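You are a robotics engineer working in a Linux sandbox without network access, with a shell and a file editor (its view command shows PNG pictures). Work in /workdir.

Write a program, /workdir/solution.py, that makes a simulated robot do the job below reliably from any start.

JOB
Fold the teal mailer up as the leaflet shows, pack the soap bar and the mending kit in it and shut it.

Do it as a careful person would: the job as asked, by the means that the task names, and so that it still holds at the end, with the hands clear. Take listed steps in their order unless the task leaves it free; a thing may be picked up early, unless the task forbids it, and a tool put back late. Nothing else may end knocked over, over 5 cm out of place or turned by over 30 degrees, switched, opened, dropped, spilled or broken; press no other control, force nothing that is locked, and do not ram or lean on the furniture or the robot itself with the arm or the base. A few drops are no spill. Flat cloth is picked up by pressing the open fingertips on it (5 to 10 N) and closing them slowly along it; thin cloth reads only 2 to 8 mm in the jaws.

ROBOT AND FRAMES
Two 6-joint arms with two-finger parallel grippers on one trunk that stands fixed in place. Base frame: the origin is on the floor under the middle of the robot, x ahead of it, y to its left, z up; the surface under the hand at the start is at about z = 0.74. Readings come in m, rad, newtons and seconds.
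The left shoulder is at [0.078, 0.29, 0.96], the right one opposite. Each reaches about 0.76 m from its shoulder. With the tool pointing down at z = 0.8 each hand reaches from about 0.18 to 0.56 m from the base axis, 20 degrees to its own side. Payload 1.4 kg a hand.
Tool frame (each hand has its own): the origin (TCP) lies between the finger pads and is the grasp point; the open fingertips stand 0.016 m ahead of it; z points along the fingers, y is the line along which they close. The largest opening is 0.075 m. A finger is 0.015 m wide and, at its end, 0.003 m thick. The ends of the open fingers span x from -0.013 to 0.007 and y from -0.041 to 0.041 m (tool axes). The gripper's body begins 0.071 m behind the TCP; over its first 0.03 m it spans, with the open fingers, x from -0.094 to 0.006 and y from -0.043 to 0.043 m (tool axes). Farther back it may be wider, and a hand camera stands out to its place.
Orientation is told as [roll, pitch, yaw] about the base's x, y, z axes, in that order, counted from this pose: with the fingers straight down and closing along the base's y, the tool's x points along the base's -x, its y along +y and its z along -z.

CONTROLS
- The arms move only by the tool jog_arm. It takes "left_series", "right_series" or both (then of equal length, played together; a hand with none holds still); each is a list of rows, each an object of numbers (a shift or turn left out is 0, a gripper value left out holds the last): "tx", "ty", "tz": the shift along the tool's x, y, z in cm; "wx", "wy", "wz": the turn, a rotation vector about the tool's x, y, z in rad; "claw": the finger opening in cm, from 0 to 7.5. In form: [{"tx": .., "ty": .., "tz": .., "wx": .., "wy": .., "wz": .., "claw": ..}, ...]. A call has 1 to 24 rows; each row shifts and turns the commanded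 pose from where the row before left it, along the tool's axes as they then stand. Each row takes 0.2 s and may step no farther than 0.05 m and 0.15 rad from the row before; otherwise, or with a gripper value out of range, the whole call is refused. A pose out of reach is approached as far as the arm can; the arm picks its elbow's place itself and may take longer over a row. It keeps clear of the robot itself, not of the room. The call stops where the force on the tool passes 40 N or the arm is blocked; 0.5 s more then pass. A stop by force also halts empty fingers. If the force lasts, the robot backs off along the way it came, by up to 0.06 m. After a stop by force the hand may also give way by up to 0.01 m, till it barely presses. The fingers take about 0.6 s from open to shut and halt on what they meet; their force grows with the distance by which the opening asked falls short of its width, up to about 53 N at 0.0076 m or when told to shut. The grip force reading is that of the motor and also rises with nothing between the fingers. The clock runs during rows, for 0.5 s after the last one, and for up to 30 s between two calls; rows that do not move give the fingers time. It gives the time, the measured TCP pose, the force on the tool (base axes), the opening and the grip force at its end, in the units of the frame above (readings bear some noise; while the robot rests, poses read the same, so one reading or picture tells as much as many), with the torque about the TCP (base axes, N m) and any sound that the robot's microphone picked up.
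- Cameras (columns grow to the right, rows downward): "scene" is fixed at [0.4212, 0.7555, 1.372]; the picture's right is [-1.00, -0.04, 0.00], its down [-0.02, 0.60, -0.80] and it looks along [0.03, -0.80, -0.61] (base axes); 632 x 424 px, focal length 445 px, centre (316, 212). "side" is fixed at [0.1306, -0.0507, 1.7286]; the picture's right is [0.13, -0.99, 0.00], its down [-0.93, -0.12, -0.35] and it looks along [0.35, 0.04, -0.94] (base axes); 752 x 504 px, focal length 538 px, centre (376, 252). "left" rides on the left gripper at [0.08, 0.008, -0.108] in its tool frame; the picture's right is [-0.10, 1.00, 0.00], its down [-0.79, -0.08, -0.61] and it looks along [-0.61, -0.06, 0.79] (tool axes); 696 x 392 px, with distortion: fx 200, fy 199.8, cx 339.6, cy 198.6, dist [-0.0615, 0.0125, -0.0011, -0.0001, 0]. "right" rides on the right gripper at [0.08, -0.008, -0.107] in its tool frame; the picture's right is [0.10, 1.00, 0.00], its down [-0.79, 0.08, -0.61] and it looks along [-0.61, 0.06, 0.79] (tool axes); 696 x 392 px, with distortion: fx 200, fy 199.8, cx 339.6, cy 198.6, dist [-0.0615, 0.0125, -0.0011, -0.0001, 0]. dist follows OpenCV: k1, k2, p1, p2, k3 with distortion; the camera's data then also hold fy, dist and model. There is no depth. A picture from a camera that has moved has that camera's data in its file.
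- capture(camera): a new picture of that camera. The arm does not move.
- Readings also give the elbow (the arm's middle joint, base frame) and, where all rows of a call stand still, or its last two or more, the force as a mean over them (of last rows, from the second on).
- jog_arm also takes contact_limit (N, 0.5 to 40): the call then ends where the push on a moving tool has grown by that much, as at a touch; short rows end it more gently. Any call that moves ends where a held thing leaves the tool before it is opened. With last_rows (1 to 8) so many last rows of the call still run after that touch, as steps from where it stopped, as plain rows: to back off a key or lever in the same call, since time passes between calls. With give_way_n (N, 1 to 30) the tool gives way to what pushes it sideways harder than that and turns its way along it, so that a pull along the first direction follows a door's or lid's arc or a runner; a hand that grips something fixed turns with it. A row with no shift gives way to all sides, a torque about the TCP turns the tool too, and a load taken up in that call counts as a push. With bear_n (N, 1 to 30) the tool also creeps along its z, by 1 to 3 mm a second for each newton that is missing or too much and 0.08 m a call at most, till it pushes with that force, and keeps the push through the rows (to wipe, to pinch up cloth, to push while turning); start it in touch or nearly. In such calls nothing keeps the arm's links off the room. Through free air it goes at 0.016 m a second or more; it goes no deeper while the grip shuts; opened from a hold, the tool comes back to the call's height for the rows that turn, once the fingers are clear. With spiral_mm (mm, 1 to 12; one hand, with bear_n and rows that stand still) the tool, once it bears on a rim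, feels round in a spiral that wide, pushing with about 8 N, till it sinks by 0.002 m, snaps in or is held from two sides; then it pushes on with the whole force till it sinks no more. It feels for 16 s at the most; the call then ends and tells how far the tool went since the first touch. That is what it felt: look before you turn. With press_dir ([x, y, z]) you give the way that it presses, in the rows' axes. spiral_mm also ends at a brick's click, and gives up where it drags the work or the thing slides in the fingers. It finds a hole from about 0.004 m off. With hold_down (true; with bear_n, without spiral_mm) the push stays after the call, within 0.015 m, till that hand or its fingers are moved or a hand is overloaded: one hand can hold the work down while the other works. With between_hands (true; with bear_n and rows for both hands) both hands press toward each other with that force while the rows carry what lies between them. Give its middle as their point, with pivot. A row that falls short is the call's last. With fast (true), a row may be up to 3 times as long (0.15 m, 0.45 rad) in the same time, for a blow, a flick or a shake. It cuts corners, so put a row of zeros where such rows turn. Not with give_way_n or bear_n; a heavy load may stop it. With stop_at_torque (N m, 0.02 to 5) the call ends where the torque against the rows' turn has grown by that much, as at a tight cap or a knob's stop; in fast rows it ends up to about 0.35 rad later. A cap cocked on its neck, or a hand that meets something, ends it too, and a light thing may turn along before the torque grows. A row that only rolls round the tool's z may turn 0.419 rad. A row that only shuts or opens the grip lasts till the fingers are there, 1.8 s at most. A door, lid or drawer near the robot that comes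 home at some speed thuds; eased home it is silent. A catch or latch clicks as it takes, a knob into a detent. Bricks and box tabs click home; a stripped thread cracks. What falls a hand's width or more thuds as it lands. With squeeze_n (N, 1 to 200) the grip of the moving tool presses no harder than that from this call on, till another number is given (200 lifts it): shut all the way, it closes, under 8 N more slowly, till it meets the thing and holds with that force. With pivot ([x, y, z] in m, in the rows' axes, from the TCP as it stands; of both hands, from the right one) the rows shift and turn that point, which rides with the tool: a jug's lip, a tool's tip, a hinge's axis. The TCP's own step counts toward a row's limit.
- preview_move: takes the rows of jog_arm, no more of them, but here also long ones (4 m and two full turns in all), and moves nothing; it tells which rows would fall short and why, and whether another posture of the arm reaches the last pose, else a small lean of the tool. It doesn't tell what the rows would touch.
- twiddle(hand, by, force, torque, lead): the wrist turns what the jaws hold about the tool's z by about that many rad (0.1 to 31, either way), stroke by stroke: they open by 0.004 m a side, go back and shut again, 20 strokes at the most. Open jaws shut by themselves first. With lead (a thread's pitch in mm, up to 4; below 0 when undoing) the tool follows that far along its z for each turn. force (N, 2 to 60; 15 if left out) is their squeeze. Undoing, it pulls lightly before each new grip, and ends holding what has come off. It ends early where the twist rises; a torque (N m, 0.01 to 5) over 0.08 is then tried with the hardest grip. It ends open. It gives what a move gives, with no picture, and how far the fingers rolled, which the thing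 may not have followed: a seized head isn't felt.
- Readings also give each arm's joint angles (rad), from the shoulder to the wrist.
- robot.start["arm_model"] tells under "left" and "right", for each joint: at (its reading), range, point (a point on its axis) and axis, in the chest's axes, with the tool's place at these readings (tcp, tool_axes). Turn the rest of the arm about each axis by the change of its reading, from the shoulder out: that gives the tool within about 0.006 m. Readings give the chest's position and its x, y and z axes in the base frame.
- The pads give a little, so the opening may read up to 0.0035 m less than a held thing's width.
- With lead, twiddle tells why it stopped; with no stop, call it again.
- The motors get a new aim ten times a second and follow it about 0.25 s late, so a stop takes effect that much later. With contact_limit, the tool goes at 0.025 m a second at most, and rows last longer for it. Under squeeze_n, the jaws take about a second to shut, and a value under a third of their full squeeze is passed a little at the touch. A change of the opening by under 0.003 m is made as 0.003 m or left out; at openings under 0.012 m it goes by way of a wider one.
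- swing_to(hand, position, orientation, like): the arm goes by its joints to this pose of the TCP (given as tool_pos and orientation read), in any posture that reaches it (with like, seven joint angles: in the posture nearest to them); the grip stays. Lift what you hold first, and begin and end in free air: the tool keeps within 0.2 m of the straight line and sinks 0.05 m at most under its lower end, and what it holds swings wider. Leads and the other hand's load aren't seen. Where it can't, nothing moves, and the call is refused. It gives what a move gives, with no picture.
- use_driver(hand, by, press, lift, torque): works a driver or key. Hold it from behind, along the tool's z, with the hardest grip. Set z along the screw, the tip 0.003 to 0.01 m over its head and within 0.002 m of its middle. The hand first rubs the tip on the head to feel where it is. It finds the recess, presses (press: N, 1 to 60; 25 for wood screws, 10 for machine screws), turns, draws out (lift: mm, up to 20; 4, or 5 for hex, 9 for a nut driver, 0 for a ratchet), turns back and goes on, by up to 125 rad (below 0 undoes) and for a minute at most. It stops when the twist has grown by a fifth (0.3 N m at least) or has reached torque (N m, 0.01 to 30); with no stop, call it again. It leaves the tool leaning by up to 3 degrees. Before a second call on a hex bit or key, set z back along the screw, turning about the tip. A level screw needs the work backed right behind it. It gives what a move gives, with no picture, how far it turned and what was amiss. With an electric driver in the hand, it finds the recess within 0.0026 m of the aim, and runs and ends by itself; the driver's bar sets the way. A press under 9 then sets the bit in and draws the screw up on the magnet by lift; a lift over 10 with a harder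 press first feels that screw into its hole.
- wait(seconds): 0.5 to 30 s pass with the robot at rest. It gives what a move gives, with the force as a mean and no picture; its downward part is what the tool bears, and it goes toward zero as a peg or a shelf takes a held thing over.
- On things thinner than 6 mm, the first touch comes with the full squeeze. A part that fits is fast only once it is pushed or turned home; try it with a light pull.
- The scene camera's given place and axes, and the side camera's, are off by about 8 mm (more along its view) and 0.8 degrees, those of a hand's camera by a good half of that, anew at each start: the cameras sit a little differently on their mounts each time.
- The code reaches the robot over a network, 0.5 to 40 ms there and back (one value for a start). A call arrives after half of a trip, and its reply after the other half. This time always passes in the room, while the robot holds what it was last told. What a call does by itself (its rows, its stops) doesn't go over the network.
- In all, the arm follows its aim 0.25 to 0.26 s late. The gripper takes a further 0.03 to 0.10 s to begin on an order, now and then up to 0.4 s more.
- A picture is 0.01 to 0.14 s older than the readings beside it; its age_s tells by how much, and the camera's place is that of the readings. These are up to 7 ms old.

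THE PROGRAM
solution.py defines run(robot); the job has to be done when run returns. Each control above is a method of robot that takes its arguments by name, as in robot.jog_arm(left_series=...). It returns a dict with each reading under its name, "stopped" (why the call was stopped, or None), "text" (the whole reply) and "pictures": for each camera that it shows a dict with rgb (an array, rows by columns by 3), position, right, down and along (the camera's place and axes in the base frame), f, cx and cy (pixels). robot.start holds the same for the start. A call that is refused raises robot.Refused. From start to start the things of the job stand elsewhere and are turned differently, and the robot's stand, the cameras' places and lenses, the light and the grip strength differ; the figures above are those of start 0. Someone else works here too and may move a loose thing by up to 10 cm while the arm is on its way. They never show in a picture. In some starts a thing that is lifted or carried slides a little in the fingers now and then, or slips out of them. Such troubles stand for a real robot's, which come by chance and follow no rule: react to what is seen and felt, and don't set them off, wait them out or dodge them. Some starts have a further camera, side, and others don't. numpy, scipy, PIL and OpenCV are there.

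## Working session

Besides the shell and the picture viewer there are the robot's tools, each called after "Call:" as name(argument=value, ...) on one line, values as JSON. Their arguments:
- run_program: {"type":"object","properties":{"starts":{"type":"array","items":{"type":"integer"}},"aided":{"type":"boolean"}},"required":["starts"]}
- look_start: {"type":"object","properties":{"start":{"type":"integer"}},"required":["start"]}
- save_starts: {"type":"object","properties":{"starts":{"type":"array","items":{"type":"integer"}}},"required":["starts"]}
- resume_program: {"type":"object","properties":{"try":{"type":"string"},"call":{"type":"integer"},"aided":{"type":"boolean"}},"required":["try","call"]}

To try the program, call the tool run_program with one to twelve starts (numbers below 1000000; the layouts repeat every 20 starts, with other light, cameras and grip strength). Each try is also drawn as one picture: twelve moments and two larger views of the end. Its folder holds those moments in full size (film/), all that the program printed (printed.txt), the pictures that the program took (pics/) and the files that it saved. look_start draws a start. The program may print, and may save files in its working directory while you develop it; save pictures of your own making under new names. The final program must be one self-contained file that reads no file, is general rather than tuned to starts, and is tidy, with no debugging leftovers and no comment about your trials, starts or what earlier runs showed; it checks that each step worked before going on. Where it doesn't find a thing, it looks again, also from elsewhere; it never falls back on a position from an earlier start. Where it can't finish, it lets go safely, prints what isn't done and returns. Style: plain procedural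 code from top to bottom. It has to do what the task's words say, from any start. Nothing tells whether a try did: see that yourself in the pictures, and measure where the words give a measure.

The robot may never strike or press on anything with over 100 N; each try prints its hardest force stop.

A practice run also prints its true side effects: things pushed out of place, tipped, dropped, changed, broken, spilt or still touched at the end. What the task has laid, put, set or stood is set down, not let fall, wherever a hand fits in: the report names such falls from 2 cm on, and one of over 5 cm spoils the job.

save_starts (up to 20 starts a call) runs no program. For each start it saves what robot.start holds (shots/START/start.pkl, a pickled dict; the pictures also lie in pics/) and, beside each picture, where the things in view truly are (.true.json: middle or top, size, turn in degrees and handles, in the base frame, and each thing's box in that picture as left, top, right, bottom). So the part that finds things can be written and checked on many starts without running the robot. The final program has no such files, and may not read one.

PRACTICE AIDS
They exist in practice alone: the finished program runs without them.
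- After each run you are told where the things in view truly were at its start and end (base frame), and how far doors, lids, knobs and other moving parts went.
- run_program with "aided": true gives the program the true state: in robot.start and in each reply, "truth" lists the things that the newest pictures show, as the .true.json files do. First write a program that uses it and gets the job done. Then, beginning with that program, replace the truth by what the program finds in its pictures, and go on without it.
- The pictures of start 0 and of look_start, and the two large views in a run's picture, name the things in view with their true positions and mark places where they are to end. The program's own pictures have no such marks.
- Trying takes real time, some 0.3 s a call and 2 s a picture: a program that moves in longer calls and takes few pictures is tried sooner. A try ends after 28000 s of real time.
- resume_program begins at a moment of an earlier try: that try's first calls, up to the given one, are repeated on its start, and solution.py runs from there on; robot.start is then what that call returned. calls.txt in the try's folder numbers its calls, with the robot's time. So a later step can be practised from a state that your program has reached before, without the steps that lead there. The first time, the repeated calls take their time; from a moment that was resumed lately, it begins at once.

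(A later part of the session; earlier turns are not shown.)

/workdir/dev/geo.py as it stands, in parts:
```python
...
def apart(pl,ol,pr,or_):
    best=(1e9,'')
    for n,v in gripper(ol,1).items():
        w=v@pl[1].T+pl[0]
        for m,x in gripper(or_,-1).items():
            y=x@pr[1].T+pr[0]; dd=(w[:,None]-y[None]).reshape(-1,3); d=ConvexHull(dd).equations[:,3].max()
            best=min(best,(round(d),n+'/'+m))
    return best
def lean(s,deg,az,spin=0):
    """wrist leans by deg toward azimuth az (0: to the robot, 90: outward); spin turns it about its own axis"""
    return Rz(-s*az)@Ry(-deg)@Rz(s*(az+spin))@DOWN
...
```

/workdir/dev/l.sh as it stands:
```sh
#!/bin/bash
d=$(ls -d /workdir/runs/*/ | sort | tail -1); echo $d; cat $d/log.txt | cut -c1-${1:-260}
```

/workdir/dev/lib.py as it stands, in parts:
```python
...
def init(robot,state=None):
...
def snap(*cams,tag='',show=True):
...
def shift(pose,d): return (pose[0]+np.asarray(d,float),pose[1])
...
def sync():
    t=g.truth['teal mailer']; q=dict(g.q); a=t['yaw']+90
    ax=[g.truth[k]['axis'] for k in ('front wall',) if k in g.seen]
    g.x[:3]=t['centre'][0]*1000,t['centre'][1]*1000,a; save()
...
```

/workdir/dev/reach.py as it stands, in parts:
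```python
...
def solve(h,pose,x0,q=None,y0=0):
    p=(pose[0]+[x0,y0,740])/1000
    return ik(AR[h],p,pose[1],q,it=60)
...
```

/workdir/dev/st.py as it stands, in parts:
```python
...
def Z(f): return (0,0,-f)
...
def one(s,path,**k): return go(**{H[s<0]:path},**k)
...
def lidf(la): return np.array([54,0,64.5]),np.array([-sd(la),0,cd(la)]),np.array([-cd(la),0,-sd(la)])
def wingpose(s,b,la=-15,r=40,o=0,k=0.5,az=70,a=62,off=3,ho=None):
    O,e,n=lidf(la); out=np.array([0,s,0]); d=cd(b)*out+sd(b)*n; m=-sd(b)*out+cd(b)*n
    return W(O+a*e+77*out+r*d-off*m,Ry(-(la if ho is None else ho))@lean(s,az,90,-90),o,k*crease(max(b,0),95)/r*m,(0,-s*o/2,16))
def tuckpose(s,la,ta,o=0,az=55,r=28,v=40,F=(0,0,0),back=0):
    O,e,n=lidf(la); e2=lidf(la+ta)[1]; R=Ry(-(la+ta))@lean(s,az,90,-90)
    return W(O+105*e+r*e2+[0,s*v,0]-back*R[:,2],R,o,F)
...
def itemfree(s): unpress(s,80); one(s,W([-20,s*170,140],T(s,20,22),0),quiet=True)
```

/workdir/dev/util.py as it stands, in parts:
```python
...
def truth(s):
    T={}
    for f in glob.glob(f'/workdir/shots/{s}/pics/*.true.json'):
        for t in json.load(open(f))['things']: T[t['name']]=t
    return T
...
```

View /workdir/v/m0.png

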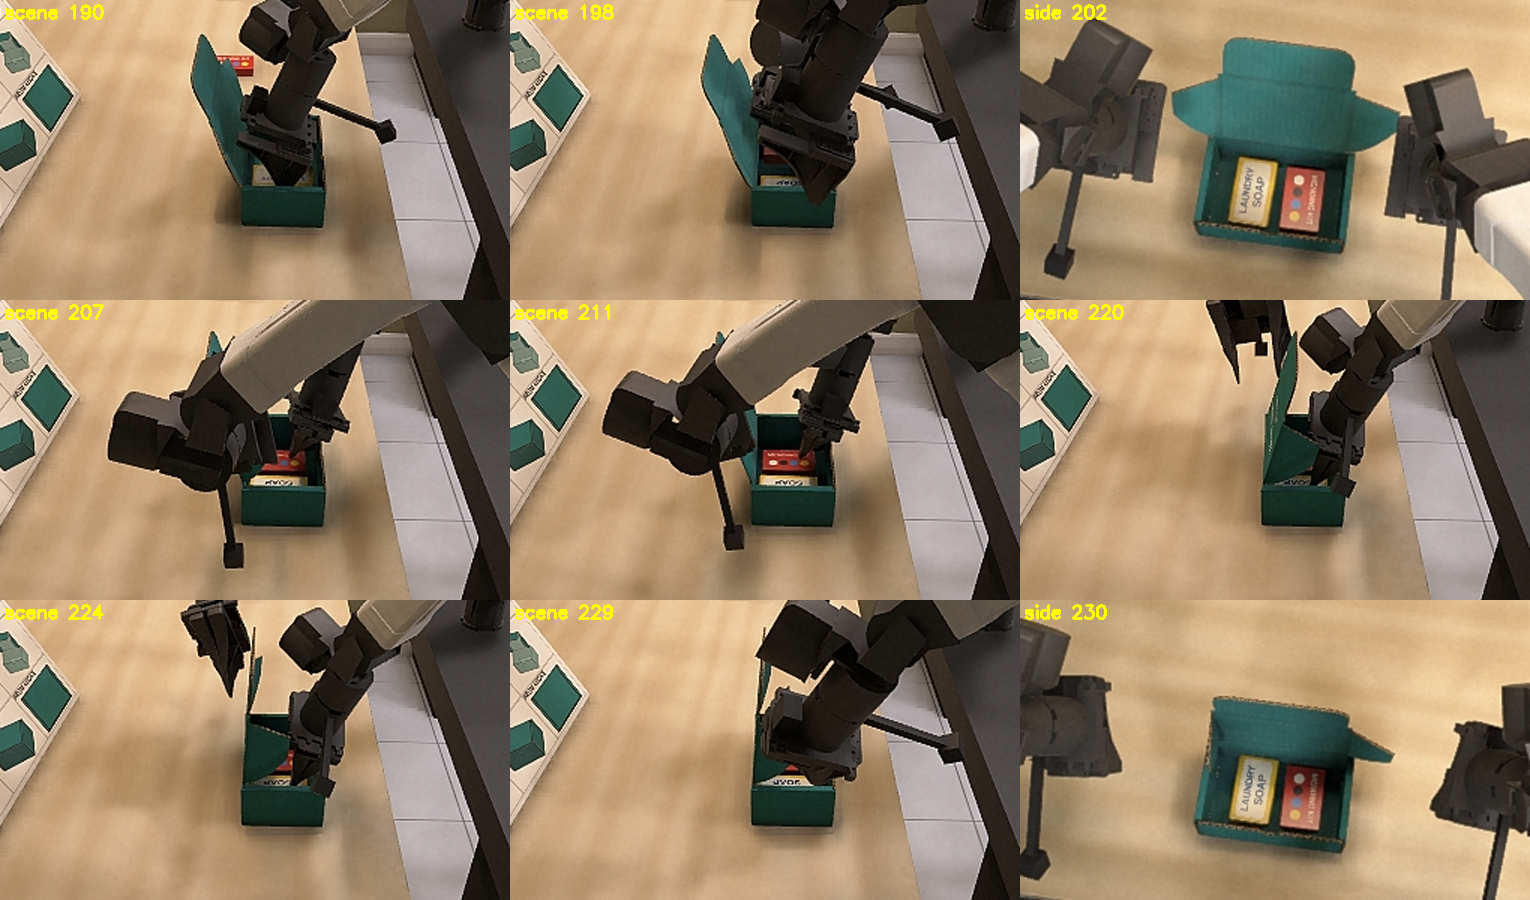

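```bash
cd /workdir; cat > solution.py <<'E'
import sys; sys.path.insert(0,'/workdir/dev')
from st import *
def run(robot):
    init(robot,('067_start0',217)); s=-1
    Q=lambda *a,**k:wingpose(s,*a,**dict(dict(r=44,a=57,ho=-8),**k)); p=Q(-20,-21,k=0,ho=-5)
    one(s,[shift(p,[-60,s*60,10])+(0,),shift(p,[0,s*40,0])+(0,),p],quiet=True)
    for b,la,o in((10,-12,0),(20,-4,0),(35,2,0),(50,4,20),(65,2,40),(80,-3,56),(95,-10,60),(110,-15,60)): one(s,Q(b,la,o=o),v=50,w=0.3,tag=f'w{b},{la}')
    one(s,[Q(130,-18,o=52,ho=-15),Q(145,-18,o=42,k=0.3,ho=-18)],v=50,w=0.3,tag='w145')
    p=Q(172,-18,o=6,r=35,k=0,off=0,ho=-18); one(s,p[:2]+(30,),v=30,tag='w'); one(s,p[:2]+(0,),hold=3,tag='pinch')
    one(s,[Q(145,-18,o=42,k=0.2),Q(130,-18,o=52,k=0.2),Q(110,-18,o=60,k=0.1),Q(85,-18,o=60,k=0)],v=30,tag='ease')
    p=des(H[s<0]); one(s,[shift(p,[0,s*60,10]),W([-20,s*170,140],T(s,20,22),0)],quiet=True); itemfree(1); snap('side')
E
```

```text
(no output)
```

Call:
resume_program(try="067_start0", call=217, aided=true)

```text
start 0: the program ran to its end; ended at 423 s after 17 calls; force stops 0; side effects: none; picture: runs/068_start0/film.png
truly, at the start (base frame, m): teal mailer middle [0.369, -0.019, 0.741], turned -100.0 degrees; soap bar middle [0.449, 0.33, 0.749], turned 41.0 degrees; teal mailer inside top [0.373, -0.02, 0.743], turned -100.0 degrees; mending kit middle [0.491, -0.334, 0.749], turned -180.0 degrees; teal mailer right outer wall middle [0.347, -0.137, 0.741], turned to -0.0 degrees (shut 90.0, open 0.0); teal mailer right front ear middle [0.266, -0.111, 0.741], turned to -0.0 degrees (shut 90.0, open 0.0); teal mailer right wall top middle [0.341, -0.171, 0.741], turned to 0.0 degrees (shut 90.0, open 0.0); teal mailer right inner wall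 middle [0.335, -0.205, 0.741], turned to 0.0 degrees (shut 90.0, open 0.0); teal mailer left front ear middle [0.306, 0.103, 0.741], turned to -0.0 degrees (shut 90.0, open 0.0); teal mailer right back ear middle [0.432, -0.141, 0.741], turned to 0.0 degrees (shut 90.0, open 0.0); teal mailer front wall middle [0.285, -0.004, 0.741], turned to 0.0 degrees (shut 90.0, open 0.0); teal mailer left wall top middle [0.397, 0.133, 0.741], turned to 0.0 degrees (shut 90.0, open 0.0); teal mailer left outer wall middle [0.391, 0.099, 0.741], turned to -0.0 degrees (shut 90.0, open 0.0); teal mailer left inner wall middle [0.403, 0.167, 0.741], turned to 0.0 degrees (shut 90.0, open 0.0); teal mailer back wall middle [0.453, -0.035, 0.741], turned to -0.0 degrees (shut 90.0, open 0.0); teal mailer right lid wing middle [0.518, -0.148, 0.741], turned to 0.0 degrees (shut 90.0, open 0.0)
truly, at the end (base frame, m): teal mailer middle [0.401, -0.002, 0.741], turned -90.0 degrees; soap bar middle [0.407, 0.027, 0.752], turned -1.0 degrees; teal mailer inside top [0.405, -0.002, 0.743], turned -90.0 degrees; mending kit middle [0.405, -0.035, 0.752], turned -180.0 degrees; teal mailer right lid wing middle [0.44, -0.1, 0.856], turned to 25.9 degrees (shut 90.0, open 0.0); teal mailer left lid wing middle [0.428, 0.074, 0.855], turned to 92.3 degrees (shut 90.0, open 0.0); teal mailer left wall top middle [0.402, 0.083, 0.805], turned to 81.0 degrees (shut 90.0, open 0.0); teal mailer right wall top middle [0.401, -0.087, 0.805], turned to 82.0 degrees (shut 90.0, open 0.0); teal mailer left outer wall middle [0.402, 0.086, 0.773], turned to 89.6 degrees (shut 90.0, open 0.0); teal mailer right outer wall middle [0.401, -0.091, 0.773], turned to 89.6 degrees (shut 90.0, open 0.0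); teal mailer left inner wall middle [0.402, 0.079, 0.775], turned to 98.3 degrees (shut 90.0, open 0.0); teal mailer right front ear middle [0.37, -0.087, 0.772], turned to 89.5 degrees (shut 90.0, open 0.0); teal mailer right inner wall middle [0.401, -0.084, 0.774], turned to 97.3 degrees (shut 90.0, open 0.0); teal mailer tuck flap middle [0.445, -0.003, 0.937], turned to -1.2 degrees (shut 90.0, open 0.0); teal mailer lid middle [0.45, -0.003, 0.857], turned to 3.3 degrees (shut 90.0, open 0.0); teal mailer front wall middle [0.347, -0.002, 0.773], turned to 89.6 degrees (shut 90.0, open 0.0)
truly, parts that move: teal mailer right outer wall turns from 90 (shut) to 0 (open) degrees: -0 at the start, -0 to 89.6 on the way, 89.6 at the end; teal mailer right front ear turns from 90 (shut) to 0 (open) degrees: -0 at the start, -0 to 89.5 on the way, 89.5 at the end; teal mailer right wall top turns from 90 (shut) to 0 (open) degrees: 0 at the start, 0 to 82 on the way, 82 at the end; teal mailer right inner wall turns from 90 (shut) to 0 (open) degrees: 0 at the start, 0 to 97.6 on the way, 97.3 at the end; teal mailer left front ear turns from 90 (shut) to 0 (open) degrees: -0 at the start, -0 to 89.5 on the way, 89.5 at the end; teal mailer right back ear turns from 90 (shut) to 0 (open) degrees: 0 at the start, 0 to 0 on the way, 0 at the end; teal mailer front wall turns from 90 (shut) to 0 (open) degrees: 0 at the start, 0 to 89.6 on the way, 89.6 at the end; teal mailer left wall top turns from 90 (shut) to 0 (open) degrees: 0 at the start, 0 to 81 on the way, 81 at the end
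```

```bash
cd /workdir; dev/l.sh 230 | sed -E 's/ [LR](o|t|i|fe|be)=[0-9]+//g'
```

```text
/workdir/runs/068_start0/
#219 w10,-12 R59,-121,119 e-3,0,-2 F0,0,0 | F=90 B=91 lid=-8 Lw=92 Rw=8 B+lid~83 | b 1,0,1 y-1 t0
#220 w20,-4 R47,-119,122 e2,1,0 F-2,0,0 | F=90 B=91 lid=-4 Lw=92 Rw=12 B+lid~88 | b 1,0,1 y-1 t0
#221 w35,2 R33,-116,121 e4,-1,0 F-3,1,0 | F=90 B=91 lid=2 Lw=92 Rw=24 B+lid~93 | b 1,0,1 y-1 t0
#222 w50,4 R29,-110,118 e1,-2,1 F-2,2,-1 o19.8 | F=90 B=91 lid=6 Lw=92 Rw=42 B+lid~97 | b 1,0,1 y-1 t0
#223 w65,2 R35,-97,120 e2,1,2 F-2,1,0 o39.6 | F=90 B=91 lid=10 Lw=92 Rw=54 B+lid~102 | b 1,0,1 y-1 t0
#224 w80,-3 R50,-88,124 e8,0,4 F-2,2,-1 o56.1 | F=90 B=91 lid=14 Lw=92 Rw=53 B+lid~106 | b 1,0,1 y-1 t0
#225 w95,-10 R64,-78,129 e13,-2,5 F-2,3,-1 o59.1 | F=90 B=91 lid=15 tuck=-2 Lw=92 Rw=34 B+lid~106 | b 1,0,1 y-1 t0
#226 w110,-15 R68,-61,131 e10,4,5 F-1,0,0 o59.1 | F=90 B=91 lid=15 tuck=-2 Lw=92 Rw=26 B+lid~106 | b 1,0,1 y0 t0
#227 w145 R75,-43,120 e10,0,0 F-1,0,0 o41.9 | F=90 B=91 lid=5 tuck=-1 Lw=92 Rw=26 B+lid~96 | b 1,0,1 y0 t0
#228 w R71,-44,119 e2,-2,0 F0,0,0 o29.9 | F=90 B=91 lid=4 tuck=-1 Lw=92 Rw=26 B+lid~95 | b 1,0,1 y0 t0
#229 pinch R70,-44,119 e1,-2,0 F0,1,0 | F=90 B=91 lid=3 tuck=-1 Lw=92 Rw=26 B+lid~95 | b 1,0,1 y0 t0
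#230 ease R66,-83,131 e6,1,3 F-1,0,0 o60.3 | F=90 B=91 lid=14 Lw=92 Rw=26 B+lid~106 | b 1,0,1 y0 t0
#234 snap side  lid=3 tuck=-1 Lw=92 Rw=26 F~89 B+lid~94 | b 1,0,1 y0 t0
```

```bash
cd /workdir; cat > solution.py <<'E'
import sys; sys.path.insert(0,'/workdir/dev')
from st import *
def run(robot):
    init(robot,('067_start0',217)); s=-1
    Q=lambda *a,**k:wingpose(s,*a,**dict(dict(r=42,a=57,k=0.9),**k)); p=Q(-20,-21,k=0,ho=-5)
    one(s,[shift(p,[-60,s*60,10])+(0,),shift(p,[0,s*40,0])+(0,),p],quiet=True)
    for b,la,o in((10,-8,0),(25,2,0),(45,8,20),(70,7,50),(90,3,60),(105,-3,58),(120,-10,50),(135,-14,42)): one(s,Q(b,la,o=o,k=0.9 if b<100 else 0.6),v=50,w=0.3,tag=f'w{b},{la}')
    p=Q(172,-14,o=6,r=35,k=0,off=0); one(s,p[:2]+(30,),v=30,tag='w'); one(s,p[:2]+(0,),hold=3,tag='pinch')
    one(s,[Q(145,-14,o=42,k=0.2),Q(130,-14,o=52,k=0.2),Q(110,-14,o=60,k=0.1),Q(85,-14,o=60,k=0)],v=30,tag='ease')
    p=des(H[s<0]); one(s,[shift(p,[0,s*60,10]),W([-20,s*170,140],T(s,20,22),0)],quiet=True); itemfree(1); snap('side')
E
```

```text
(no output)
```

Call:
resume_program(try="067_start0", call=217, aided=true)

```text
start 0: the program ran to its end; ended at 423 s after 16 calls; force stops 0; side effects: none; picture: runs/069_start0/film.png
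truly, at the start (base frame, m): teal mailer middle [0.369, -0.019, 0.741], turned -100.0 degrees; soap bar middle [0.449, 0.33, 0.749], turned 41.0 degrees; teal mailer inside top [0.373, -0.02, 0.743], turned -100.0 degrees; mending kit middle [0.491, -0.334, 0.749], turned -180.0 degrees; teal mailer right outer wall middle [0.347, -0.137, 0.741], turned to -0.0 degrees (shut 90.0, open 0.0); teal mailer right front ear middle [0.266, -0.111, 0.741], turned to -0.0 degrees (shut 90.0, open 0.0); teal mailer right wall top middle [0.341, -0.171, 0.741], turned to 0.0 degrees (shut 90.0, open 0.0); teal mailer right inner wall middle [0.335, -0.205, 0.741], turned to 0.0 degrees (shut 90.0, open 0.0); teal mailer left front ear middle [0.306, 0.103, 0.741], turned to -0.0 degrees (shut 90.0, open 0.0); teal mailer right back ear middle [0.432, -0.141, 0.741], turned to 0.0 degrees (shut 90.0, open 0.0); teal mailer front wall middle [0.285, -0.004, 0.741], turned to 0.0 degrees (shut 90.0, open 0.0); teal mailer left wall top middle [0.397, 0.133, 0.741], turned to 0.0 degrees (shut 90.0, open 0.0); teal mailer left outer wall middle [0.391, 0.099, 0.741], turned to -0.0 degrees (shut 90.0, open 0.0); teal mailer left inner wall middle [0.403, 0.167, 0.741], turned to 0.0 degrees (shut 90.0, open 0.0); teal mailer back wall middle [0.453, -0.035, 0.741], turned to -0.0 degrees (shut 90.0, open 0.0); teal mailer right lid wing middle [0.518, -0.148, 0.741], turned to 0.0 degrees (shut 90.0, open 0.0)
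truly, at the end (base frame, m): teal mailer middle [0.401, -0.002, 0.741], turned -91.0 degrees; soap bar middle [0.407, 0.026, 0.752], turned -1.0 degrees; teal mailer inside top [0.405, -0.002, 0.743], turned -91.0 degrees; mending kit middle [0.405, -0.035, 0.752], turned -180.0 degrees; teal mailer left lid wing middle [0.437, 0.073, 0.859], turned to 92.3 degrees (shut 90.0, open 0.0); teal mailer right lid wing middle [0.435, -0.079, 0.859], turned to 91.6 degrees (shut 90.0, open 0.0); teal mailer left wall top middle [0.402, 0.083, 0.805], turned to 81.0 degrees (shut 90.0, open 0.0); teal mailer right wall top middle [0.4, -0.088, 0.805], turned to 82.0 degrees (shut 90.0, open 0.0); teal mailer left outer wall middle [0.402, 0.086, 0.773], turned to 89.6 degrees (shut 90.0, open 0.0); teal mailer right outer wall middle [0.4, -0.091, 0.773], turned to 89.6 degrees (shut 90.0, open 0.0); teal mailer left inner wall middle [0.402, 0.079, 0.775], turned to 98.3 degrees (shut 90.0, open 0.0); teal mailer right inner wall middle [0.4, -0.084, 0.774], turned to 97.3 degrees (shut 90.0, open 0.0); teal mailer left back ear middle [0.432, 0.082, 0.772], turned to 89.5 degrees (shut 90.0, open 0.0); teal mailer right back ear middle [0.431, -0.088, 0.772], turned to 89.5 degrees (shut 90.0, open 0.0); teal mailer lid middle [0.459, -0.003, 0.857], turned to -3.1 degrees (shut 90.0, open 0.0); teal mailer tuck flap middle [0.465, -0.003, 0.937], turned to -0.4 degrees (shut 90.0, open 0.0)
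truly, parts that move: teal mailer right outer wall turns from 90 (shut) to 0 (open) degrees: -0 at the start, -0 to 89.6 on the way, 89.6 at the end; teal mailer right front ear turns from 90 (shut) to 0 (open) degrees: -0 at the start, -0 to -0 on the way, -0 at the end; teal mailer right wall top turns from 90 (shut) to 0 (open) degrees: 0 at the start, 0 to 82 on the way, 82 at the end; teal mailer right inner wall turns from 90 (shut) to 0 (open) degrees: 0 at the start, 0 to 97.3 on the way, 97.3 at the end; teal mailer left front ear turns from 90 (shut) to 0 (open) degrees: -0 at the start, -0 to -0 on the way, -0 at the end; teal mailer right back ear turns from 90 (shut) to 0 (open) degrees: 0 at the start, 0 to 89.5 on the way, 89.5 at the end; teal mailer front wall turns from 90 (shut) to 0 (open) degrees: 0 at the start, 0 to 89.6 on the way, 89.6 at the end; teal mailer left wall top turns from 90 (shut) to 0 (open) degrees: 0 at the start, 0 to 81 on the way, 81 at the end
```

```bash
cd /workdir; dev/l.sh 230 | sed -E 's/ [LR](o|t|i|fe|be)=[0-9]+//g'
```

```text
/workdir/runs/069_start0/
#219 w10,-8 R54,-119,119 e-4,0,-2 F-1,0,0 | F=90 B=91 lid=-6 Lw=92 Rw=10 B+lid~85 | b 1,0,1 y-1 t0
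#220 w25,2 R36,-116,120 e-1,0,-1 F-2,1,0 | F=90 B=91 lid=7 Lw=92 Rw=15 B+lid~98 | b 1,0,1 y-1 t0
#221 w45,8 R23,-107,117 e-6,2,-2 F-1,2,0 o20.5 | F=90 B=91 lid=14 Lw=92 Rw=43 B+lid~106 | b 1,0,1 y-1 t0
#222 w70,7 R27,-88,120 e-7,6,1 F0,1,1 o49.9 | F=90 B=91 lid=7 Lw=92 Rw=78 B+lid~99 | b 1,0,1 y-1 t0
#223 w90,3 R34,-70,123 e-5,10,3 F0,1,1 o60.0 | F=90 B=91 Lw=92 Rw=100 B+lid~92 | b 1,0,1 y-1 t0
#224 w105,-3 R43,-63,126 e-1,6,4 F0,1,0 o57.0 | F=90 B=90 lid=-3 Lw=92 Rw=111 B+lid~87 | b 1,0,1 y-1 t0
#225 w120,-10 R55,-54,126 e4,5,3 F1,1,0 o50.4 | F=90 B=90 lid=-8 Lw=92 Rw=128 B+lid~81 | b 1,0,1 y-1 t0
#226 w135,-14 R65,-47,124 e8,3,2 F1,1,0 o42.3 | F=90 B=89 lid=-11 Lw=92 Rw=144 B+lid~78 | b 1,0,1 y-1 t0
#227 w R67,-43,122 e1,-1,2 F0,1,0 o30.4 | F=90 B=88 lid=-13 Lw=92 Rw=154 B+lid~76 | b 1,0,1 y-1 t0
#228 pinch R66,-42,122 e0,0,2 F1,0,0 o6.7 | F=90 B=88 lid=-12 Lw=92 Rw=172 B+lid~77 | b 1,0,1 y-1 t0
#229 ease R57,-84,122 e0,0,-1 F0,0,0 o59.8 | F=90 B=89 lid=-3 Lw=92 Rw=92 B+lid~86 | b 1,0,1 y-1 t0
#233 snap side  F=90 lid=-3 Lw=92 Rw=92 B~89 B+lid~86 | b 1,0,1 y-1 t0
```

```bash
cd /workdir; cat >> dev/st.py <<'E'
def wing(s):
    l0=g.truth['lid']['now']
    Q=lambda *a,**k:wingpose(s,*a,**dict(dict(r=42,a=57,k=0.65),**k)); p=Q(-20,min(l0,-10),k=0,ho=-5)
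    one(s,[shift(p,[-60,s*60,10])+(0,),shift(p,[0,s*40,0])+(0,),p],quiet=True)
    one(s,[Q(b,la,o=o) for b,la,o in((10,-8,0),(25,2,0),(45,8,20),(70,7,50),(90,3,60),(105,-3,58),(120,-8,50),(135,-10,42))],v=50,w=0.3,tag='w135')
    p=Q(172,-10,o=6,r=35,k=0,off=0); one(s,p[:2]+(30,),v=30,tag='w'); one(s,p[:2]+(0,),hold=3,tag='pinch')
    one(s,[Q(145,-10,o=42,k=0.2),Q(130,-10,o=52,k=0.2),Q(110,-10,o=60,k=0.1),Q(85,-10,o=60,k=0)],v=30,tag='ease')
    p=des(H[s<0]); one(s,[shift(p,[0,s*60,10]),W([-20,s*170,140],T(s,20,22),0)],quiet=True)
def tuck(s):
    l0=g.truth['lid']['now']; Q=lambda *a,**k:tuckpose(s,*a,**k)
    one(s,[shift(Q(l0,0,50,back=70),[-30,0,0])+(50,),Q(l0,0,50,back=60),Q(l0,0,50)],tag='over'); one(s,Q(l0,0,0),hold=2,tag='pinch')
    for ta in(20,45,70,88): one(s,Q(-5,ta,F=Z(3+ta/20)),w=0.4,tag=f't{ta}')
    snap('scene')
    one(s,[Q(-3,70,F=Z(4)),Q(0,45)],w=0.4,tag='back'); one(s,Q(0,45,30),hold=2,tag='open'); one(s,Q(0,45,30,back=70),quiet=True); snap('scene')
E
cat > solution.py <<'E'
import sys; sys.path.insert(0,'/workdir/dev')
from st import *
def run(robot):
    init(robot,('069_start0',233)); sync(); tuck(1)
E
```

```text
(no output)
```

Call:
resume_program(try="069_start0", call=233, aided=true)

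```text
start 0: the program ran to its end; ended at 435 s after 5 calls; force stops 0; side effects: mailer flap is still touched; picture: runs/070_start0/film.png
truly, at the start (base frame, m): teal mailer middle [0.369, -0.019, 0.741], turned -100.0 degrees; soap bar middle [0.449, 0.33, 0.749], turned 41.0 degrees; teal mailer inside top [0.373, -0.02, 0.743], turned -100.0 degrees; mending kit middle [0.491, -0.334, 0.749], turned -180.0 degrees; teal mailer right outer wall middle [0.347, -0.137, 0.741], turned to -0.0 degrees (shut 90.0, open 0.0); teal mailer right front ear middle [0.266, -0.111, 0.741], turned to -0.0 degrees (shut 90.0, open 0.0); teal mailer right wall top middle [0.341, -0.171, 0.741], turned to 0.0 degrees (shut 90.0, open 0.0); teal mailer right inner wall middle [0.335, -0.205, 0.741], turned to 0.0 degrees (shut 90.0, open 0.0); teal mailer left front ear middle [0.306, 0.103, 0.741], turned to -0.0 degrees (shut 90.0, open 0.0); teal mailer right back ear middle [0.432, -0.141, 0.741], turned to 0.0 degrees (shut 90.0, open 0.0); teal mailer front wall middle [0.285, -0.004, 0.741], turned to 0.0 degrees (shut 90.0, open 0.0); teal mailer left wall top middle [0.397, 0.133, 0.741], turned to 0.0 degrees (shut 90.0, open 0.0); teal mailer left outer wall middle [0.391, 0.099, 0.741], turned to -0.0 degrees (shut 90.0, open 0.0); teal mailer left inner wall middle [0.403, 0.167, 0.741], turned to 0.0 degrees (shut 90.0, open 0.0); teal mailer back wall middle [0.453, -0.035, 0.741], turned to -0.0 degrees (shut 90.0, open 0.0); teal mailer right lid wing middle [0.518, -0.148, 0.741], turned to 0.0 degrees (shut 90.0, open 0.0)
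truly, at the end (base frame, m): teal mailer middle [0.402, -0.002, 0.752], turned -92.0 degrees; soap bar middle [0.41, 0.027, 0.762], turned -3.0 degrees; teal mailer inside top [0.406, -0.002, 0.753], turned -92.0 degrees; mending kit middle [0.407, -0.034, 0.762], turned 179.0 degrees; teal mailer tuck flap middle [0.432, -0.003, 0.919], turned to 59.4 degrees (shut 90.0, open 0.0); teal mailer left lid wing middle [0.442, 0.073, 0.853], turned to 92.3 degrees (shut 90.0, open 0.0); teal mailer lid middle [0.463, -0.004, 0.855], turned to 18.0 degrees (shut 90.0, open 0.0); teal mailer left wall top middle [0.417, 0.083, 0.815], turned to 81.0 degrees (shut 90.0, open 0.0); teal mailer right lid wing middle [0.437, -0.079, 0.853], turned to 91.6 degrees (shut 90.0, open 0.0); teal mailer right wall top middle [0.412, -0.087, 0.815], turned to 82.0 degrees (shut 90.0, open 0.0); teal mailer left inner wall middle [0.411, 0.079, 0.785], turned to 98.3 degrees (shut 90.0, open 0.0); teal mailer left outer wall middle [0.411, 0.087, 0.783], turned to 89.6 degrees (shut 90.0, open 0.0); teal mailer right outer wall middle [0.405, -0.09, 0.783], turned to 89.6 degrees (shut 90.0, open 0.0); teal mailer right inner wall middle [0.406, -0.083, 0.785], turned to 97.3 degrees (shut 90.0, open 0.0); teal mailer front wall middle [0.355, 0.0, 0.794], turned to 89.6 degrees (shut 90.0, open 0.0); teal mailer back wall middle [0.461, -0.004, 0.772], turned to 89.2 degrees (shut 90.0, open 0.0)
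truly, parts that move: teal mailer right outer wall turns from 90 (shut) to 0 (open) degrees: -0 at the start, -0 to 89.6 on the way, 89.6 at the end; teal mailer right front ear turns from 90 (shut) to 0 (open) degrees: -0 at the start, -0 to -0 on the way, -0 at the end; teal mailer right wall top turns from 90 (shut) to 0 (open) degrees: 0 at the start, 0 to 82 on the way, 82 at the end; teal mailer right inner wall turns from 90 (shut) to 0 (open) degrees: 0 at the start, 0 to 97.3 on the way, 97.3 at the end; teal mailer left front ear turns from 90 (shut) to 0 (open) degrees: -0 at the start, -0 to -0 on the way, -0 at the end; teal mailer right back ear turns from 90 (shut) to 0 (open) degrees: 0 at the start, 0 to 89.5 on the way, 89.5 at the end; teal mailer front wall turns from 90 (shut) to 0 (open) degrees: 0 at the start, 0 to 89.6 on the way, 89.6 at the end; teal mailer left wall top turns from 90 (shut) to 0 (open) degrees: 0 at the start, 0 to 81 on the way, 81 at the end
```

```bash
cd /workdir; dev/l.sh 230 | sed -E 's/ [LR](o|t|i|fe|be)=[0-9]+//g'
```

```text
/workdir/runs/070_start0/
#234 over L61,39,196 e0,-1,-2 F0,0,0 o49.9 | B=89 lid=-3 Lw=92 Rw=92 B+lid~86 | b 0,0,1 y0 t0
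#235 pinch L61,39,195 e0,-1,-3 F0,0,0 o2.1 | B=89 lid=-2 Lw=92 Rw=92 B+lid~87 | b -1,-0,2 y0 t0
#236 t20 L46,41,193 e-10,1,-3 F2,-1,-5 o2.1 | B=89 lid=3 tuck=10 Lw=92 Rw=92 B+lid~92 | b 0,0,2 y0 t0
#237 t45 L38,41,186 e-8,1,-5 F3,-2,-6 o2.1 | F=90 lid=18 tuck=31 Lw=92 Rw=92 B~79 B+lid~97 | b 0,0,11 y-1 t10
#238 t70 L33,40,175 e-5,0,-6 F2,-1,-7 o2.1 | F=90 B=89 lid=18 tuck=59 Lw=92 Rw=92 B+lid~96 | b 1,0,12 y-1 t12
UNREACHABLE left 0 0.0043016374178238385 [ 28.8  32.6 150.6 -87.   62.4 -84.6]
```

View /workdir/v/m0.png

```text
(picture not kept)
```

```bash
cd /workdir; cat >> dev/st.py <<'E'
def tuck(s):
    l0=g.truth['lid']['now']; Q=lambda *a,**k:tuckpose(s,*a,**k)
    one(s,[shift(Q(l0,0,50,back=70),[-30,0,0])+(50,),Q(l0,0,50,back=60),Q(l0,0,50)],tag='over'); one(s,Q(l0,0,0),hold=2,tag='pinch')
    for ta in(20,45,70,86): one(s,Q(-8,ta,F=(1+ta/40,0,0)),w=0.4,tag=f't{ta}')
    snap('scene')
    one(s,[Q(-5,70,F=(1,0,0)),Q(0,45)],w=0.4,tag='back'); one(s,Q(0,45,30),hold=2,tag='open'); one(s,Q(0,45,30,back=70),quiet=True); snap('scene')
E
cat > solution.py <<'E'
import sys; sys.path.insert(0,'/workdir/dev')
from st import *
def run(robot):
    init(robot,('069_start0',229)); s=-1; log(apart(des('left'),0,tuckpose(-1,-8,86),3),apart(des('left'),0,tuckpose(-1,-8,45),3))
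    one(s,[shift(des('right'),[0,-60,10])],quiet=True); tuck(s)
E
```

```text
(no output)
```

Call:
resume_program(try="069_start0", call=229, aided=true)

```text
start 0: the program ran to its end; ended at 432 s after 12 calls; force stops 0; side effects: care soap is still touched; picture: runs/071_start0/film.png
truly, at the start (base frame, m): teal mailer middle [0.369, -0.019, 0.741], turned -100.0 degrees; soap bar middle [0.449, 0.33, 0.749], turned 41.0 degrees; teal mailer inside top [0.373, -0.02, 0.743], turned -100.0 degrees; mending kit middle [0.491, -0.334, 0.749], turned -180.0 degrees; teal mailer right outer wall middle [0.347, -0.137, 0.741], turned to -0.0 degrees (shut 90.0, open 0.0); teal mailer right front ear middle [0.266, -0.111, 0.741], turned to -0.0 degrees (shut 90.0, open 0.0); teal mailer right wall top middle [0.341, -0.171, 0.741], turned to 0.0 degrees (shut 90.0, open 0.0); teal mailer right inner wall middle [0.335, -0.205, 0.741], turned to 0.0 degrees (shut 90.0, open 0.0); teal mailer left front ear middle [0.306, 0.103, 0.741], turned to -0.0 degrees (shut 90.0, open 0.0); teal mailer right back ear middle [0.432, -0.141, 0.741], turned to 0.0 degrees (shut 90.0, open 0.0); teal mailer front wall middle [0.285, -0.004, 0.741], turned to 0.0 degrees (shut 90.0, open 0.0); teal mailer left wall top middle [0.397, 0.133, 0.741], turned to 0.0 degrees (shut 90.0, open 0.0); teal mailer left outer wall middle [0.391, 0.099, 0.741], turned to -0.0 degrees (shut 90.0, open 0.0); teal mailer left inner wall middle [0.403, 0.167, 0.741], turned to 0.0 degrees (shut 90.0, open 0.0); teal mailer back wall middle [0.453, -0.035, 0.741], turned to -0.0 degrees (shut 90.0, open 0.0); teal mailer right lid wing middle [0.518, -0.148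, 0.741], turned to 0.0 degrees (shut 90.0, open 0.0)
truly, at the end (base frame, m): teal mailer middle [0.401, -0.002, 0.741], turned -91.0 degrees; soap bar middle [0.408, 0.026, 0.752], turned -1.0 degrees; teal mailer inside top [0.405, -0.003, 0.743], turned -91.0 degrees; mending kit middle [0.405, -0.035, 0.752], turned -180.0 degrees; teal mailer left inner wall middle [0.402, 0.079, 0.775], turned to 98.3 degrees (shut 90.0, open 0.0); teal mailer front wall middle [0.347, -0.002, 0.773], turned to 89.6 degrees (shut 90.0, open 0.0); teal mailer left outer wall middle [0.402, 0.086, 0.773], turned to 89.6 degrees (shut 90.0, open 0.0); teal mailer left wall top middle [0.402, 0.083, 0.805], turned to 81.0 degrees (shut 90.0, open 0.0); teal mailer back wall middle [0.455, -0.003, 0.773], turned to 89.5 degrees (shut 90.0, open 0.0); teal mailer left lid wing middle [0.431, 0.073, 0.856], turned to 92.3 degrees (shut 90.0, open 0.0); teal mailer lid middle [0.454, -0.003, 0.857], turned to 2.6 degrees (shut 90.0, open 0.0); teal mailer right inner wall middle [0.4, -0.084, 0.774], turned to 97.3 degrees (shut 90.0, open 0.0); teal mailer right lid wing middle [0.43, -0.079, 0.856], turned to 91.6 degrees (shut 90.0, open 0.0); teal mailer tuck flap middle [0.433, -0.003, 0.929], turned to 40.9 degrees (shut 90.0, open 0.0); teal mailer right wall top middle [0.4, -0.088, 0.805], turned to 82.0 degrees (shut 90.0, open 0.0); teal mailer right outer wall middle [0.4, -0.091, 0.773], turned to 89.6 degrees (shut 90.0, open 0.0)
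truly, parts that move: teal mailer right outer wall turns from 90 (shut) to 0 (open) degrees: -0 at the start, -0 to 89.6 on the way, 89.6 at the end; teal mailer right front ear turns from 90 (shut) to 0 (open) degrees: -0 at the start, -0 to -0 on the way, -0 at the end; teal mailer right wall top turns from 90 (shut) to 0 (open) degrees: 0 at the start, 0 to 82 on the way, 82 at the end; teal mailer right inner wall turns from 90 (shut) to 0 (open) degrees: 0 at the start, 0 to 97.3 on the way, 97.3 at the end; teal mailer left front ear turns from 90 (shut) to 0 (open) degrees: -0 at the start, -0 to -0 on the way, -0 at the end; teal mailer right back ear turns from 90 (shut) to 0 (open) degrees: 0 at the start, 0 to 89.5 on the way, 89.5 at the end; teal mailer front wall turns from 90 (shut) to 0 (open) degrees: 0 at the start, 0 to 89.6 on the way, 89.6 at the end; teal mailer left wall top turns from 90 (shut) to 0 (open) degrees: 0 at the start, 0 to 81 on the way, 81 at the end
```

```bash
cd /workdir; dev/l.sh 230 | sed -E 's/ [LR](o|t|i|fe|be)=[0-9]+//g'
```

```text
/workdir/runs/071_start0/
(28, 'body/g1') (58, 'body/f1')
#231 over R60,-41,196 e-1,-1,-1 F0,0,0 o49.9 | F=90 B=89 lid=-3 Lw=92 Rw=92 B+lid~86 | b 1,0,1 y-1 t0
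#232 pinch R60,-40,194 e-1,0,-4 F0,0,0 o2.1 | F=90 B=89 lid=-2 Lw=92 Rw=92 B+lid~87 | b 1,0,1 y-1 t0
#233 t20 R57,-42,194 e-6,-2,-2 F3,2,-1 o2.1 | F=90 B=89 lid=-2 tuck=12 Lw=92 Rw=92 B+lid~87 | b 1,0,1 y-1 t0
#234 t45 R49,-43,189 e-3,-3,-2 F4,2,-1 o2.1 | F=90 B=88 lid=-2 tuck=39 Lw=92 Rw=92 B+lid~87 | b 1,0,1 y-1 t0
#235 t70 R45,-43,178 e1,-3,-3 F4,1,0 o2.1 | F=90 B=88 lid=-4 tuck=66 Lw=92 Rw=92 B+lid~85 | b 1,0,1 y-1 t0
#236 t86 R43,-43,171 e1,-3,-3 F4,1,0 o2.1 | F=90 B=88 lid=-4 tuck=83 Lw=92 Rw=92 B+lid~84 | b 1,0,1 y-1 t0
#237 snap scene  F=90 B=88 lid=-4 tuck=83 Lw=92 Rw=92 B+lid~84 | b 1,0,1 y-1 t0
#238 back R33,-42,186 e-1,-2,-4 F1,1,-1 o2.1 | F=90 B=90 lid=3 tuck=43 Lw=92 Rw=92 B+lid~92 | b 1,0,1 y-1 t0
#239 open R34,-41,192 e0,-1,2 F1,1,-1 o30.1 | F=90 B=90 lid=3 tuck=41 Lw=92 Rw=92 B+lid~92 | b 1,0,1 y-1 t0
#241 snap scene  F=90 B=90 lid=3 tuck=41 Lw=92 Rw=92 B+lid~92 | b 1,0,1 y-1 t0
```

View /workdir/v/m0.png

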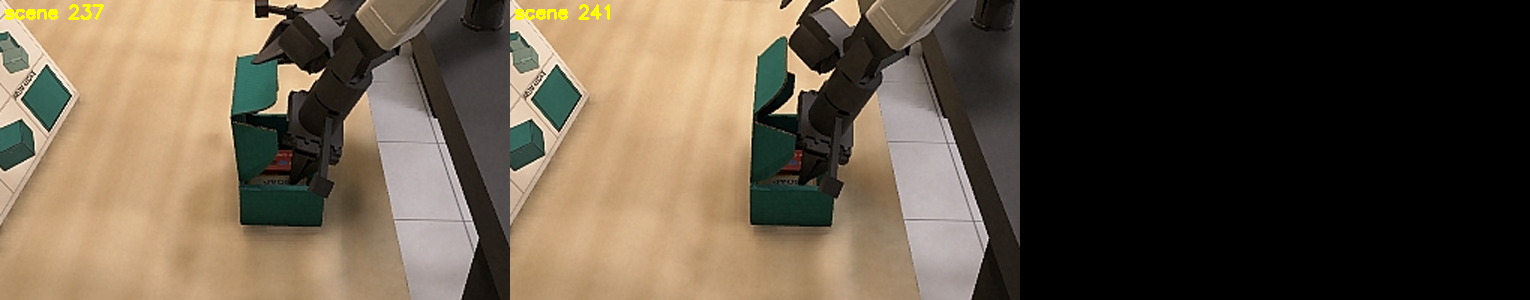

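```bash
cd /workdir; cat >> dev/st.py <<'E'
def tpush(s,la,ta,Ml=0,Mt=0,o=0,p=25,r=42,v=22,off=2,az=0):
    O,e,n=lidf(la); _,e2,n2=lidf(la+ta)
    a,b=np.linalg.solve([[r*n2[0],r*n2[2]],[r*n2[0]+105*n[0],r*n2[2]+105*n[2]]],[Mt,Ml])
    return W(O+105*e+r*e2-off*n2+[0,s*v,0],Ry(-p)@lean(s,az,90,-90),o,(a,0,b),(0,-s*o/2,16))
E
cat > solution.py <<'E'
import sys; sys.path.insert(0,'/workdir/dev')
from st import *
def run(robot):
    init(robot,('071_start0',241)); s=-1; Q=lambda *a,**k:tpush(s,*a,az=25,**k)
    log(apart(des('left'),0,Q(-3,80),0),apart(des('left'),0,Q(-20,138),0))
    one(s,[Q(0,41,off=40,p=20),Q(0,41,off=10,p=20)],tag='over')
    for a in((2,45,20,50),(0,60,0,220),(-3,80,-30,380),(-8,100,-80,430),(-14,120,-140,480),(-20,138,-170,540)): one(s,Q(*a,p=20),v=30,tag=str(a[:2]))
    snap('scene')
    one(s,[Q(*a,p=20) for a in((-14,120,-80,350),(-8,100,-30,200),(-3,80,0,50),(0,65))]+[Q(0,65,off=25,p=20)],v=30,tag='ease'); snap('scene')
E
```

```text
(no output)
```

Call:
resume_program(try="071_start0", call=241, aided=true)

```text
start 0: the program ran to its end; ended at 439 s after 5 calls; force stops 1, the hardest at 40 N; side effects: care soap is still touched; picture: runs/072_start0/film.png
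truly, at the start (base frame, m): teal mailer middle [0.369, -0.019, 0.741], turned -100.0 degrees; soap bar middle [0.449, 0.33, 0.749], turned 41.0 degrees; teal mailer inside top [0.373, -0.02, 0.743], turned -100.0 degrees; mending kit middle [0.491, -0.334, 0.749], turned -180.0 degrees; teal mailer right outer wall middle [0.347, -0.137, 0.741], turned to -0.0 degrees (shut 90.0, open 0.0); teal mailer right front ear middle [0.266, -0.111, 0.741], turned to -0.0 degrees (shut 90.0, open 0.0); teal mailer right wall top middle [0.341, -0.171, 0.741], turned to 0.0 degrees (shut 90.0, open 0.0); teal mailer right inner wall middle [0.335, -0.205, 0.741], turned to 0.0 degrees (shut 90.0, open 0.0); teal mailer left front ear middle [0.306, 0.103, 0.741], turned to -0.0 degrees (shut 90.0, open 0.0); teal mailer right back ear middle [0.432, -0.141, 0.741], turned to 0.0 degrees (shut 90.0, open 0.0); teal mailer front wall middle [0.285, -0.004, 0.741], turned to 0.0 degrees (shut 90.0, open 0.0); teal mailer left wall top middle [0.397, 0.133, 0.741], turned to 0.0 degrees (shut 90.0, open 0.0); teal mailer left outer wall middle [0.391, 0.099, 0.741], turned to -0.0 degrees (shut 90.0, open 0.0); teal mailer left inner wall middle [0.403, 0.167, 0.741], turned to 0.0 degrees (shut 90.0, open 0.0); teal mailer back wall middle [0.453, -0.035, 0.741], turned to -0.0 degrees (shut 90.0, open 0.0); teal mailer right lid wing middle [0.518, -0.148, 0.741], turned to 0.0 degrees (shut 90.0, open 0.0)
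truly, at the end (base frame, m): teal mailer middle [0.401, -0.002, 0.741], turned -91.0 degrees; soap bar middle [0.408, 0.026, 0.752], turned -1.0 degrees; teal mailer inside top [0.405, -0.002, 0.743], turned -91.0 degrees; mending kit middle [0.405, -0.035, 0.752], turned -180.0 degrees; teal mailer tuck flap middle [0.433, -0.003, 0.93], turned to 40.9 degrees (shut 90.0, open 0.0); teal mailer left inner wall middle [0.402, 0.079, 0.775], turned to 98.3 degrees (shut 90.0, open 0.0); teal mailer left outer wall middle [0.402, 0.086, 0.773], turned to 89.6 degrees (shut 90.0, open 0.0); teal mailer left wall top middle [0.402, 0.083, 0.805], turned to 81.0 degrees (shut 90.0, open 0.0); teal mailer front wall middle [0.347, -0.002, 0.773], turned to 89.6 degrees (shut 90.0, open 0.0); teal mailer left back ear middle [0.432, 0.082, 0.772], turned to 89.5 degrees (shut 90.0, open 0.0); teal mailer back wall middle [0.455, -0.003, 0.773], turned to 89.5 degrees (shut 90.0, open 0.0); teal mailer lid middle [0.454, -0.003, 0.857], turned to 2.6 degrees (shut 90.0, open 0.0); teal mailer left lid wing middle [0.431, 0.073, 0.856], turned to 92.2 degrees (shut 90.0, open 0.0); teal mailer right lid wing middle [0.43, -0.079, 0.856], turned to 91.5 degrees (shut 90.0, open 0.0); teal mailer right inner wall middle [0.4, -0.084, 0.774], turned to 97.3 degrees (shut 90.0, open 0.0); teal mailer right wall top middle [0.4, -0.088, 0.805], turned to 82.0 degrees (shut 90.0, open 0.0)
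truly, parts that move: teal mailer right outer wall turns from 90 (shut) to 0 (open) degrees: -0 at the start, -0 to 89.6 on the way, 89.6 at the end; teal mailer right front ear turns from 90 (shut) to 0 (open) degrees: -0 at the start, -0 to -0 on the way, -0 at the end; teal mailer right wall top turns from 90 (shut) to 0 (open) degrees: 0 at the start, 0 to 82 on the way, 82 at the end; teal mailer right inner wall turns from 90 (shut) to 0 (open) degrees: 0 at the start, 0 to 97.3 on the way, 97.3 at the end; teal mailer left front ear turns from 90 (shut) to 0 (open) degrees: -0 at the start, -0 to -0 on the way, -0 at the end; teal mailer right back ear turns from 90 (shut) to 0 (open) degrees: 0 at the start, 0 to 89.5 on the way, 89.5 at the end; teal mailer front wall turns from 90 (shut) to 0 (open) degrees: 0 at the start, 0 to 89.6 on the way, 89.6 at the end; teal mailer left wall top turns from 90 (shut) to 0 (open) degrees: 0 at the start, 0 to 81 on the way, 81 at the end
```

```bash
cd /workdir; dev/l.sh 230 | sed -E 's/ [LR](o|t|i|fe|be)=[0-9]+//g'
```

```text
/workdir/runs/072_start0/
(11, 'wrist/body') (15, 'wrist/body')
#242 over R34,-23,208 e0,-1,0 F0,0,0 | F=90 B=90 lid=3 tuck=41 Lw=92 Rw=92 B+lid~92 | b 1,0,1 y-1 t0
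#243 (2, 45) R32,-23,207 e11,-1,7 F-1,0,-3 | F=90 B=90 lid=3 tuck=41 Lw=92 Rw=92 B+lid~92 | b 1,0,1 y-1 t0
#244 (0, 60) R32,-23,205 e14,-1,13 F1,1,-9 | F=90 B=90 lid=3 tuck=41 Lw=92 Rw=92 B+lid~92 | b 1,0,1 y-1 t0 the left forearm leant on something, up to 9 N
#245 (-3, 80) R43,-26,192 e24,-4,11 F1,0,-10 | F=90 B=90 lid=3 tuck=41 Lw=92 Rw=92 B+lid~92 | b 1,0,1 y-1 t0 the left forearm leant on something, up to 20 N
#246 (-8, 100) R52,-25,188 e26,-3,19 F2,1,-12 | F=90 B=90 lid=3 tuck=41 Lw=92 Rw=92 B+lid~92 | b 1,0,1 y-1 t0 the left forearm leant on something, up to 16 N stopped in row 3 (left hand): the fo
the left forearm leant on something, up to 16 N stopped in row 3 (left hand): the force on the tool passed its limit at 40 N (the readings are from after the stop) (forearm on the other arm); the commanded pose is now the measured
```

View /workdir/v/m0.png

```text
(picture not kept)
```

```bash
cd /workdir; cat > solution.py <<'E'
import sys; sys.path.insert(0,'/workdir/dev')
from st import *
def run(robot):
    init(robot,('071_start0',241)); s=-1; Q=lambda *a,**k:tpush(s,*a,az=48,v=48,off=k.pop('off',4),**k)
    log(apart(des('left'),0,Q(-3,80),0),apart(des('left'),0,Q(-20,138),0))
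    one(s,[Q(0,41,off=40,p=20),Q(0,41,off=12,p=20)],tag='over')
    for a in((2,45,20,50),(0,60,0,220),(-3,80,-30,380),(-8,100,-80,430),(-14,120,-140,480),(-20,138,-170,540)): one(s,Q(*a,p=20),v=30,tag=str(a[:2]))
    snap('scene')
    one(s,[Q(*a,p=20) for a in((-14,120,-80,350),(-8,100,-30,200),(-3,80,0,50),(0,65))]+[Q(0,65,off=25,p=20)],v=30,tag='ease'); snap('scene')
E
```

```text
(no output)
```

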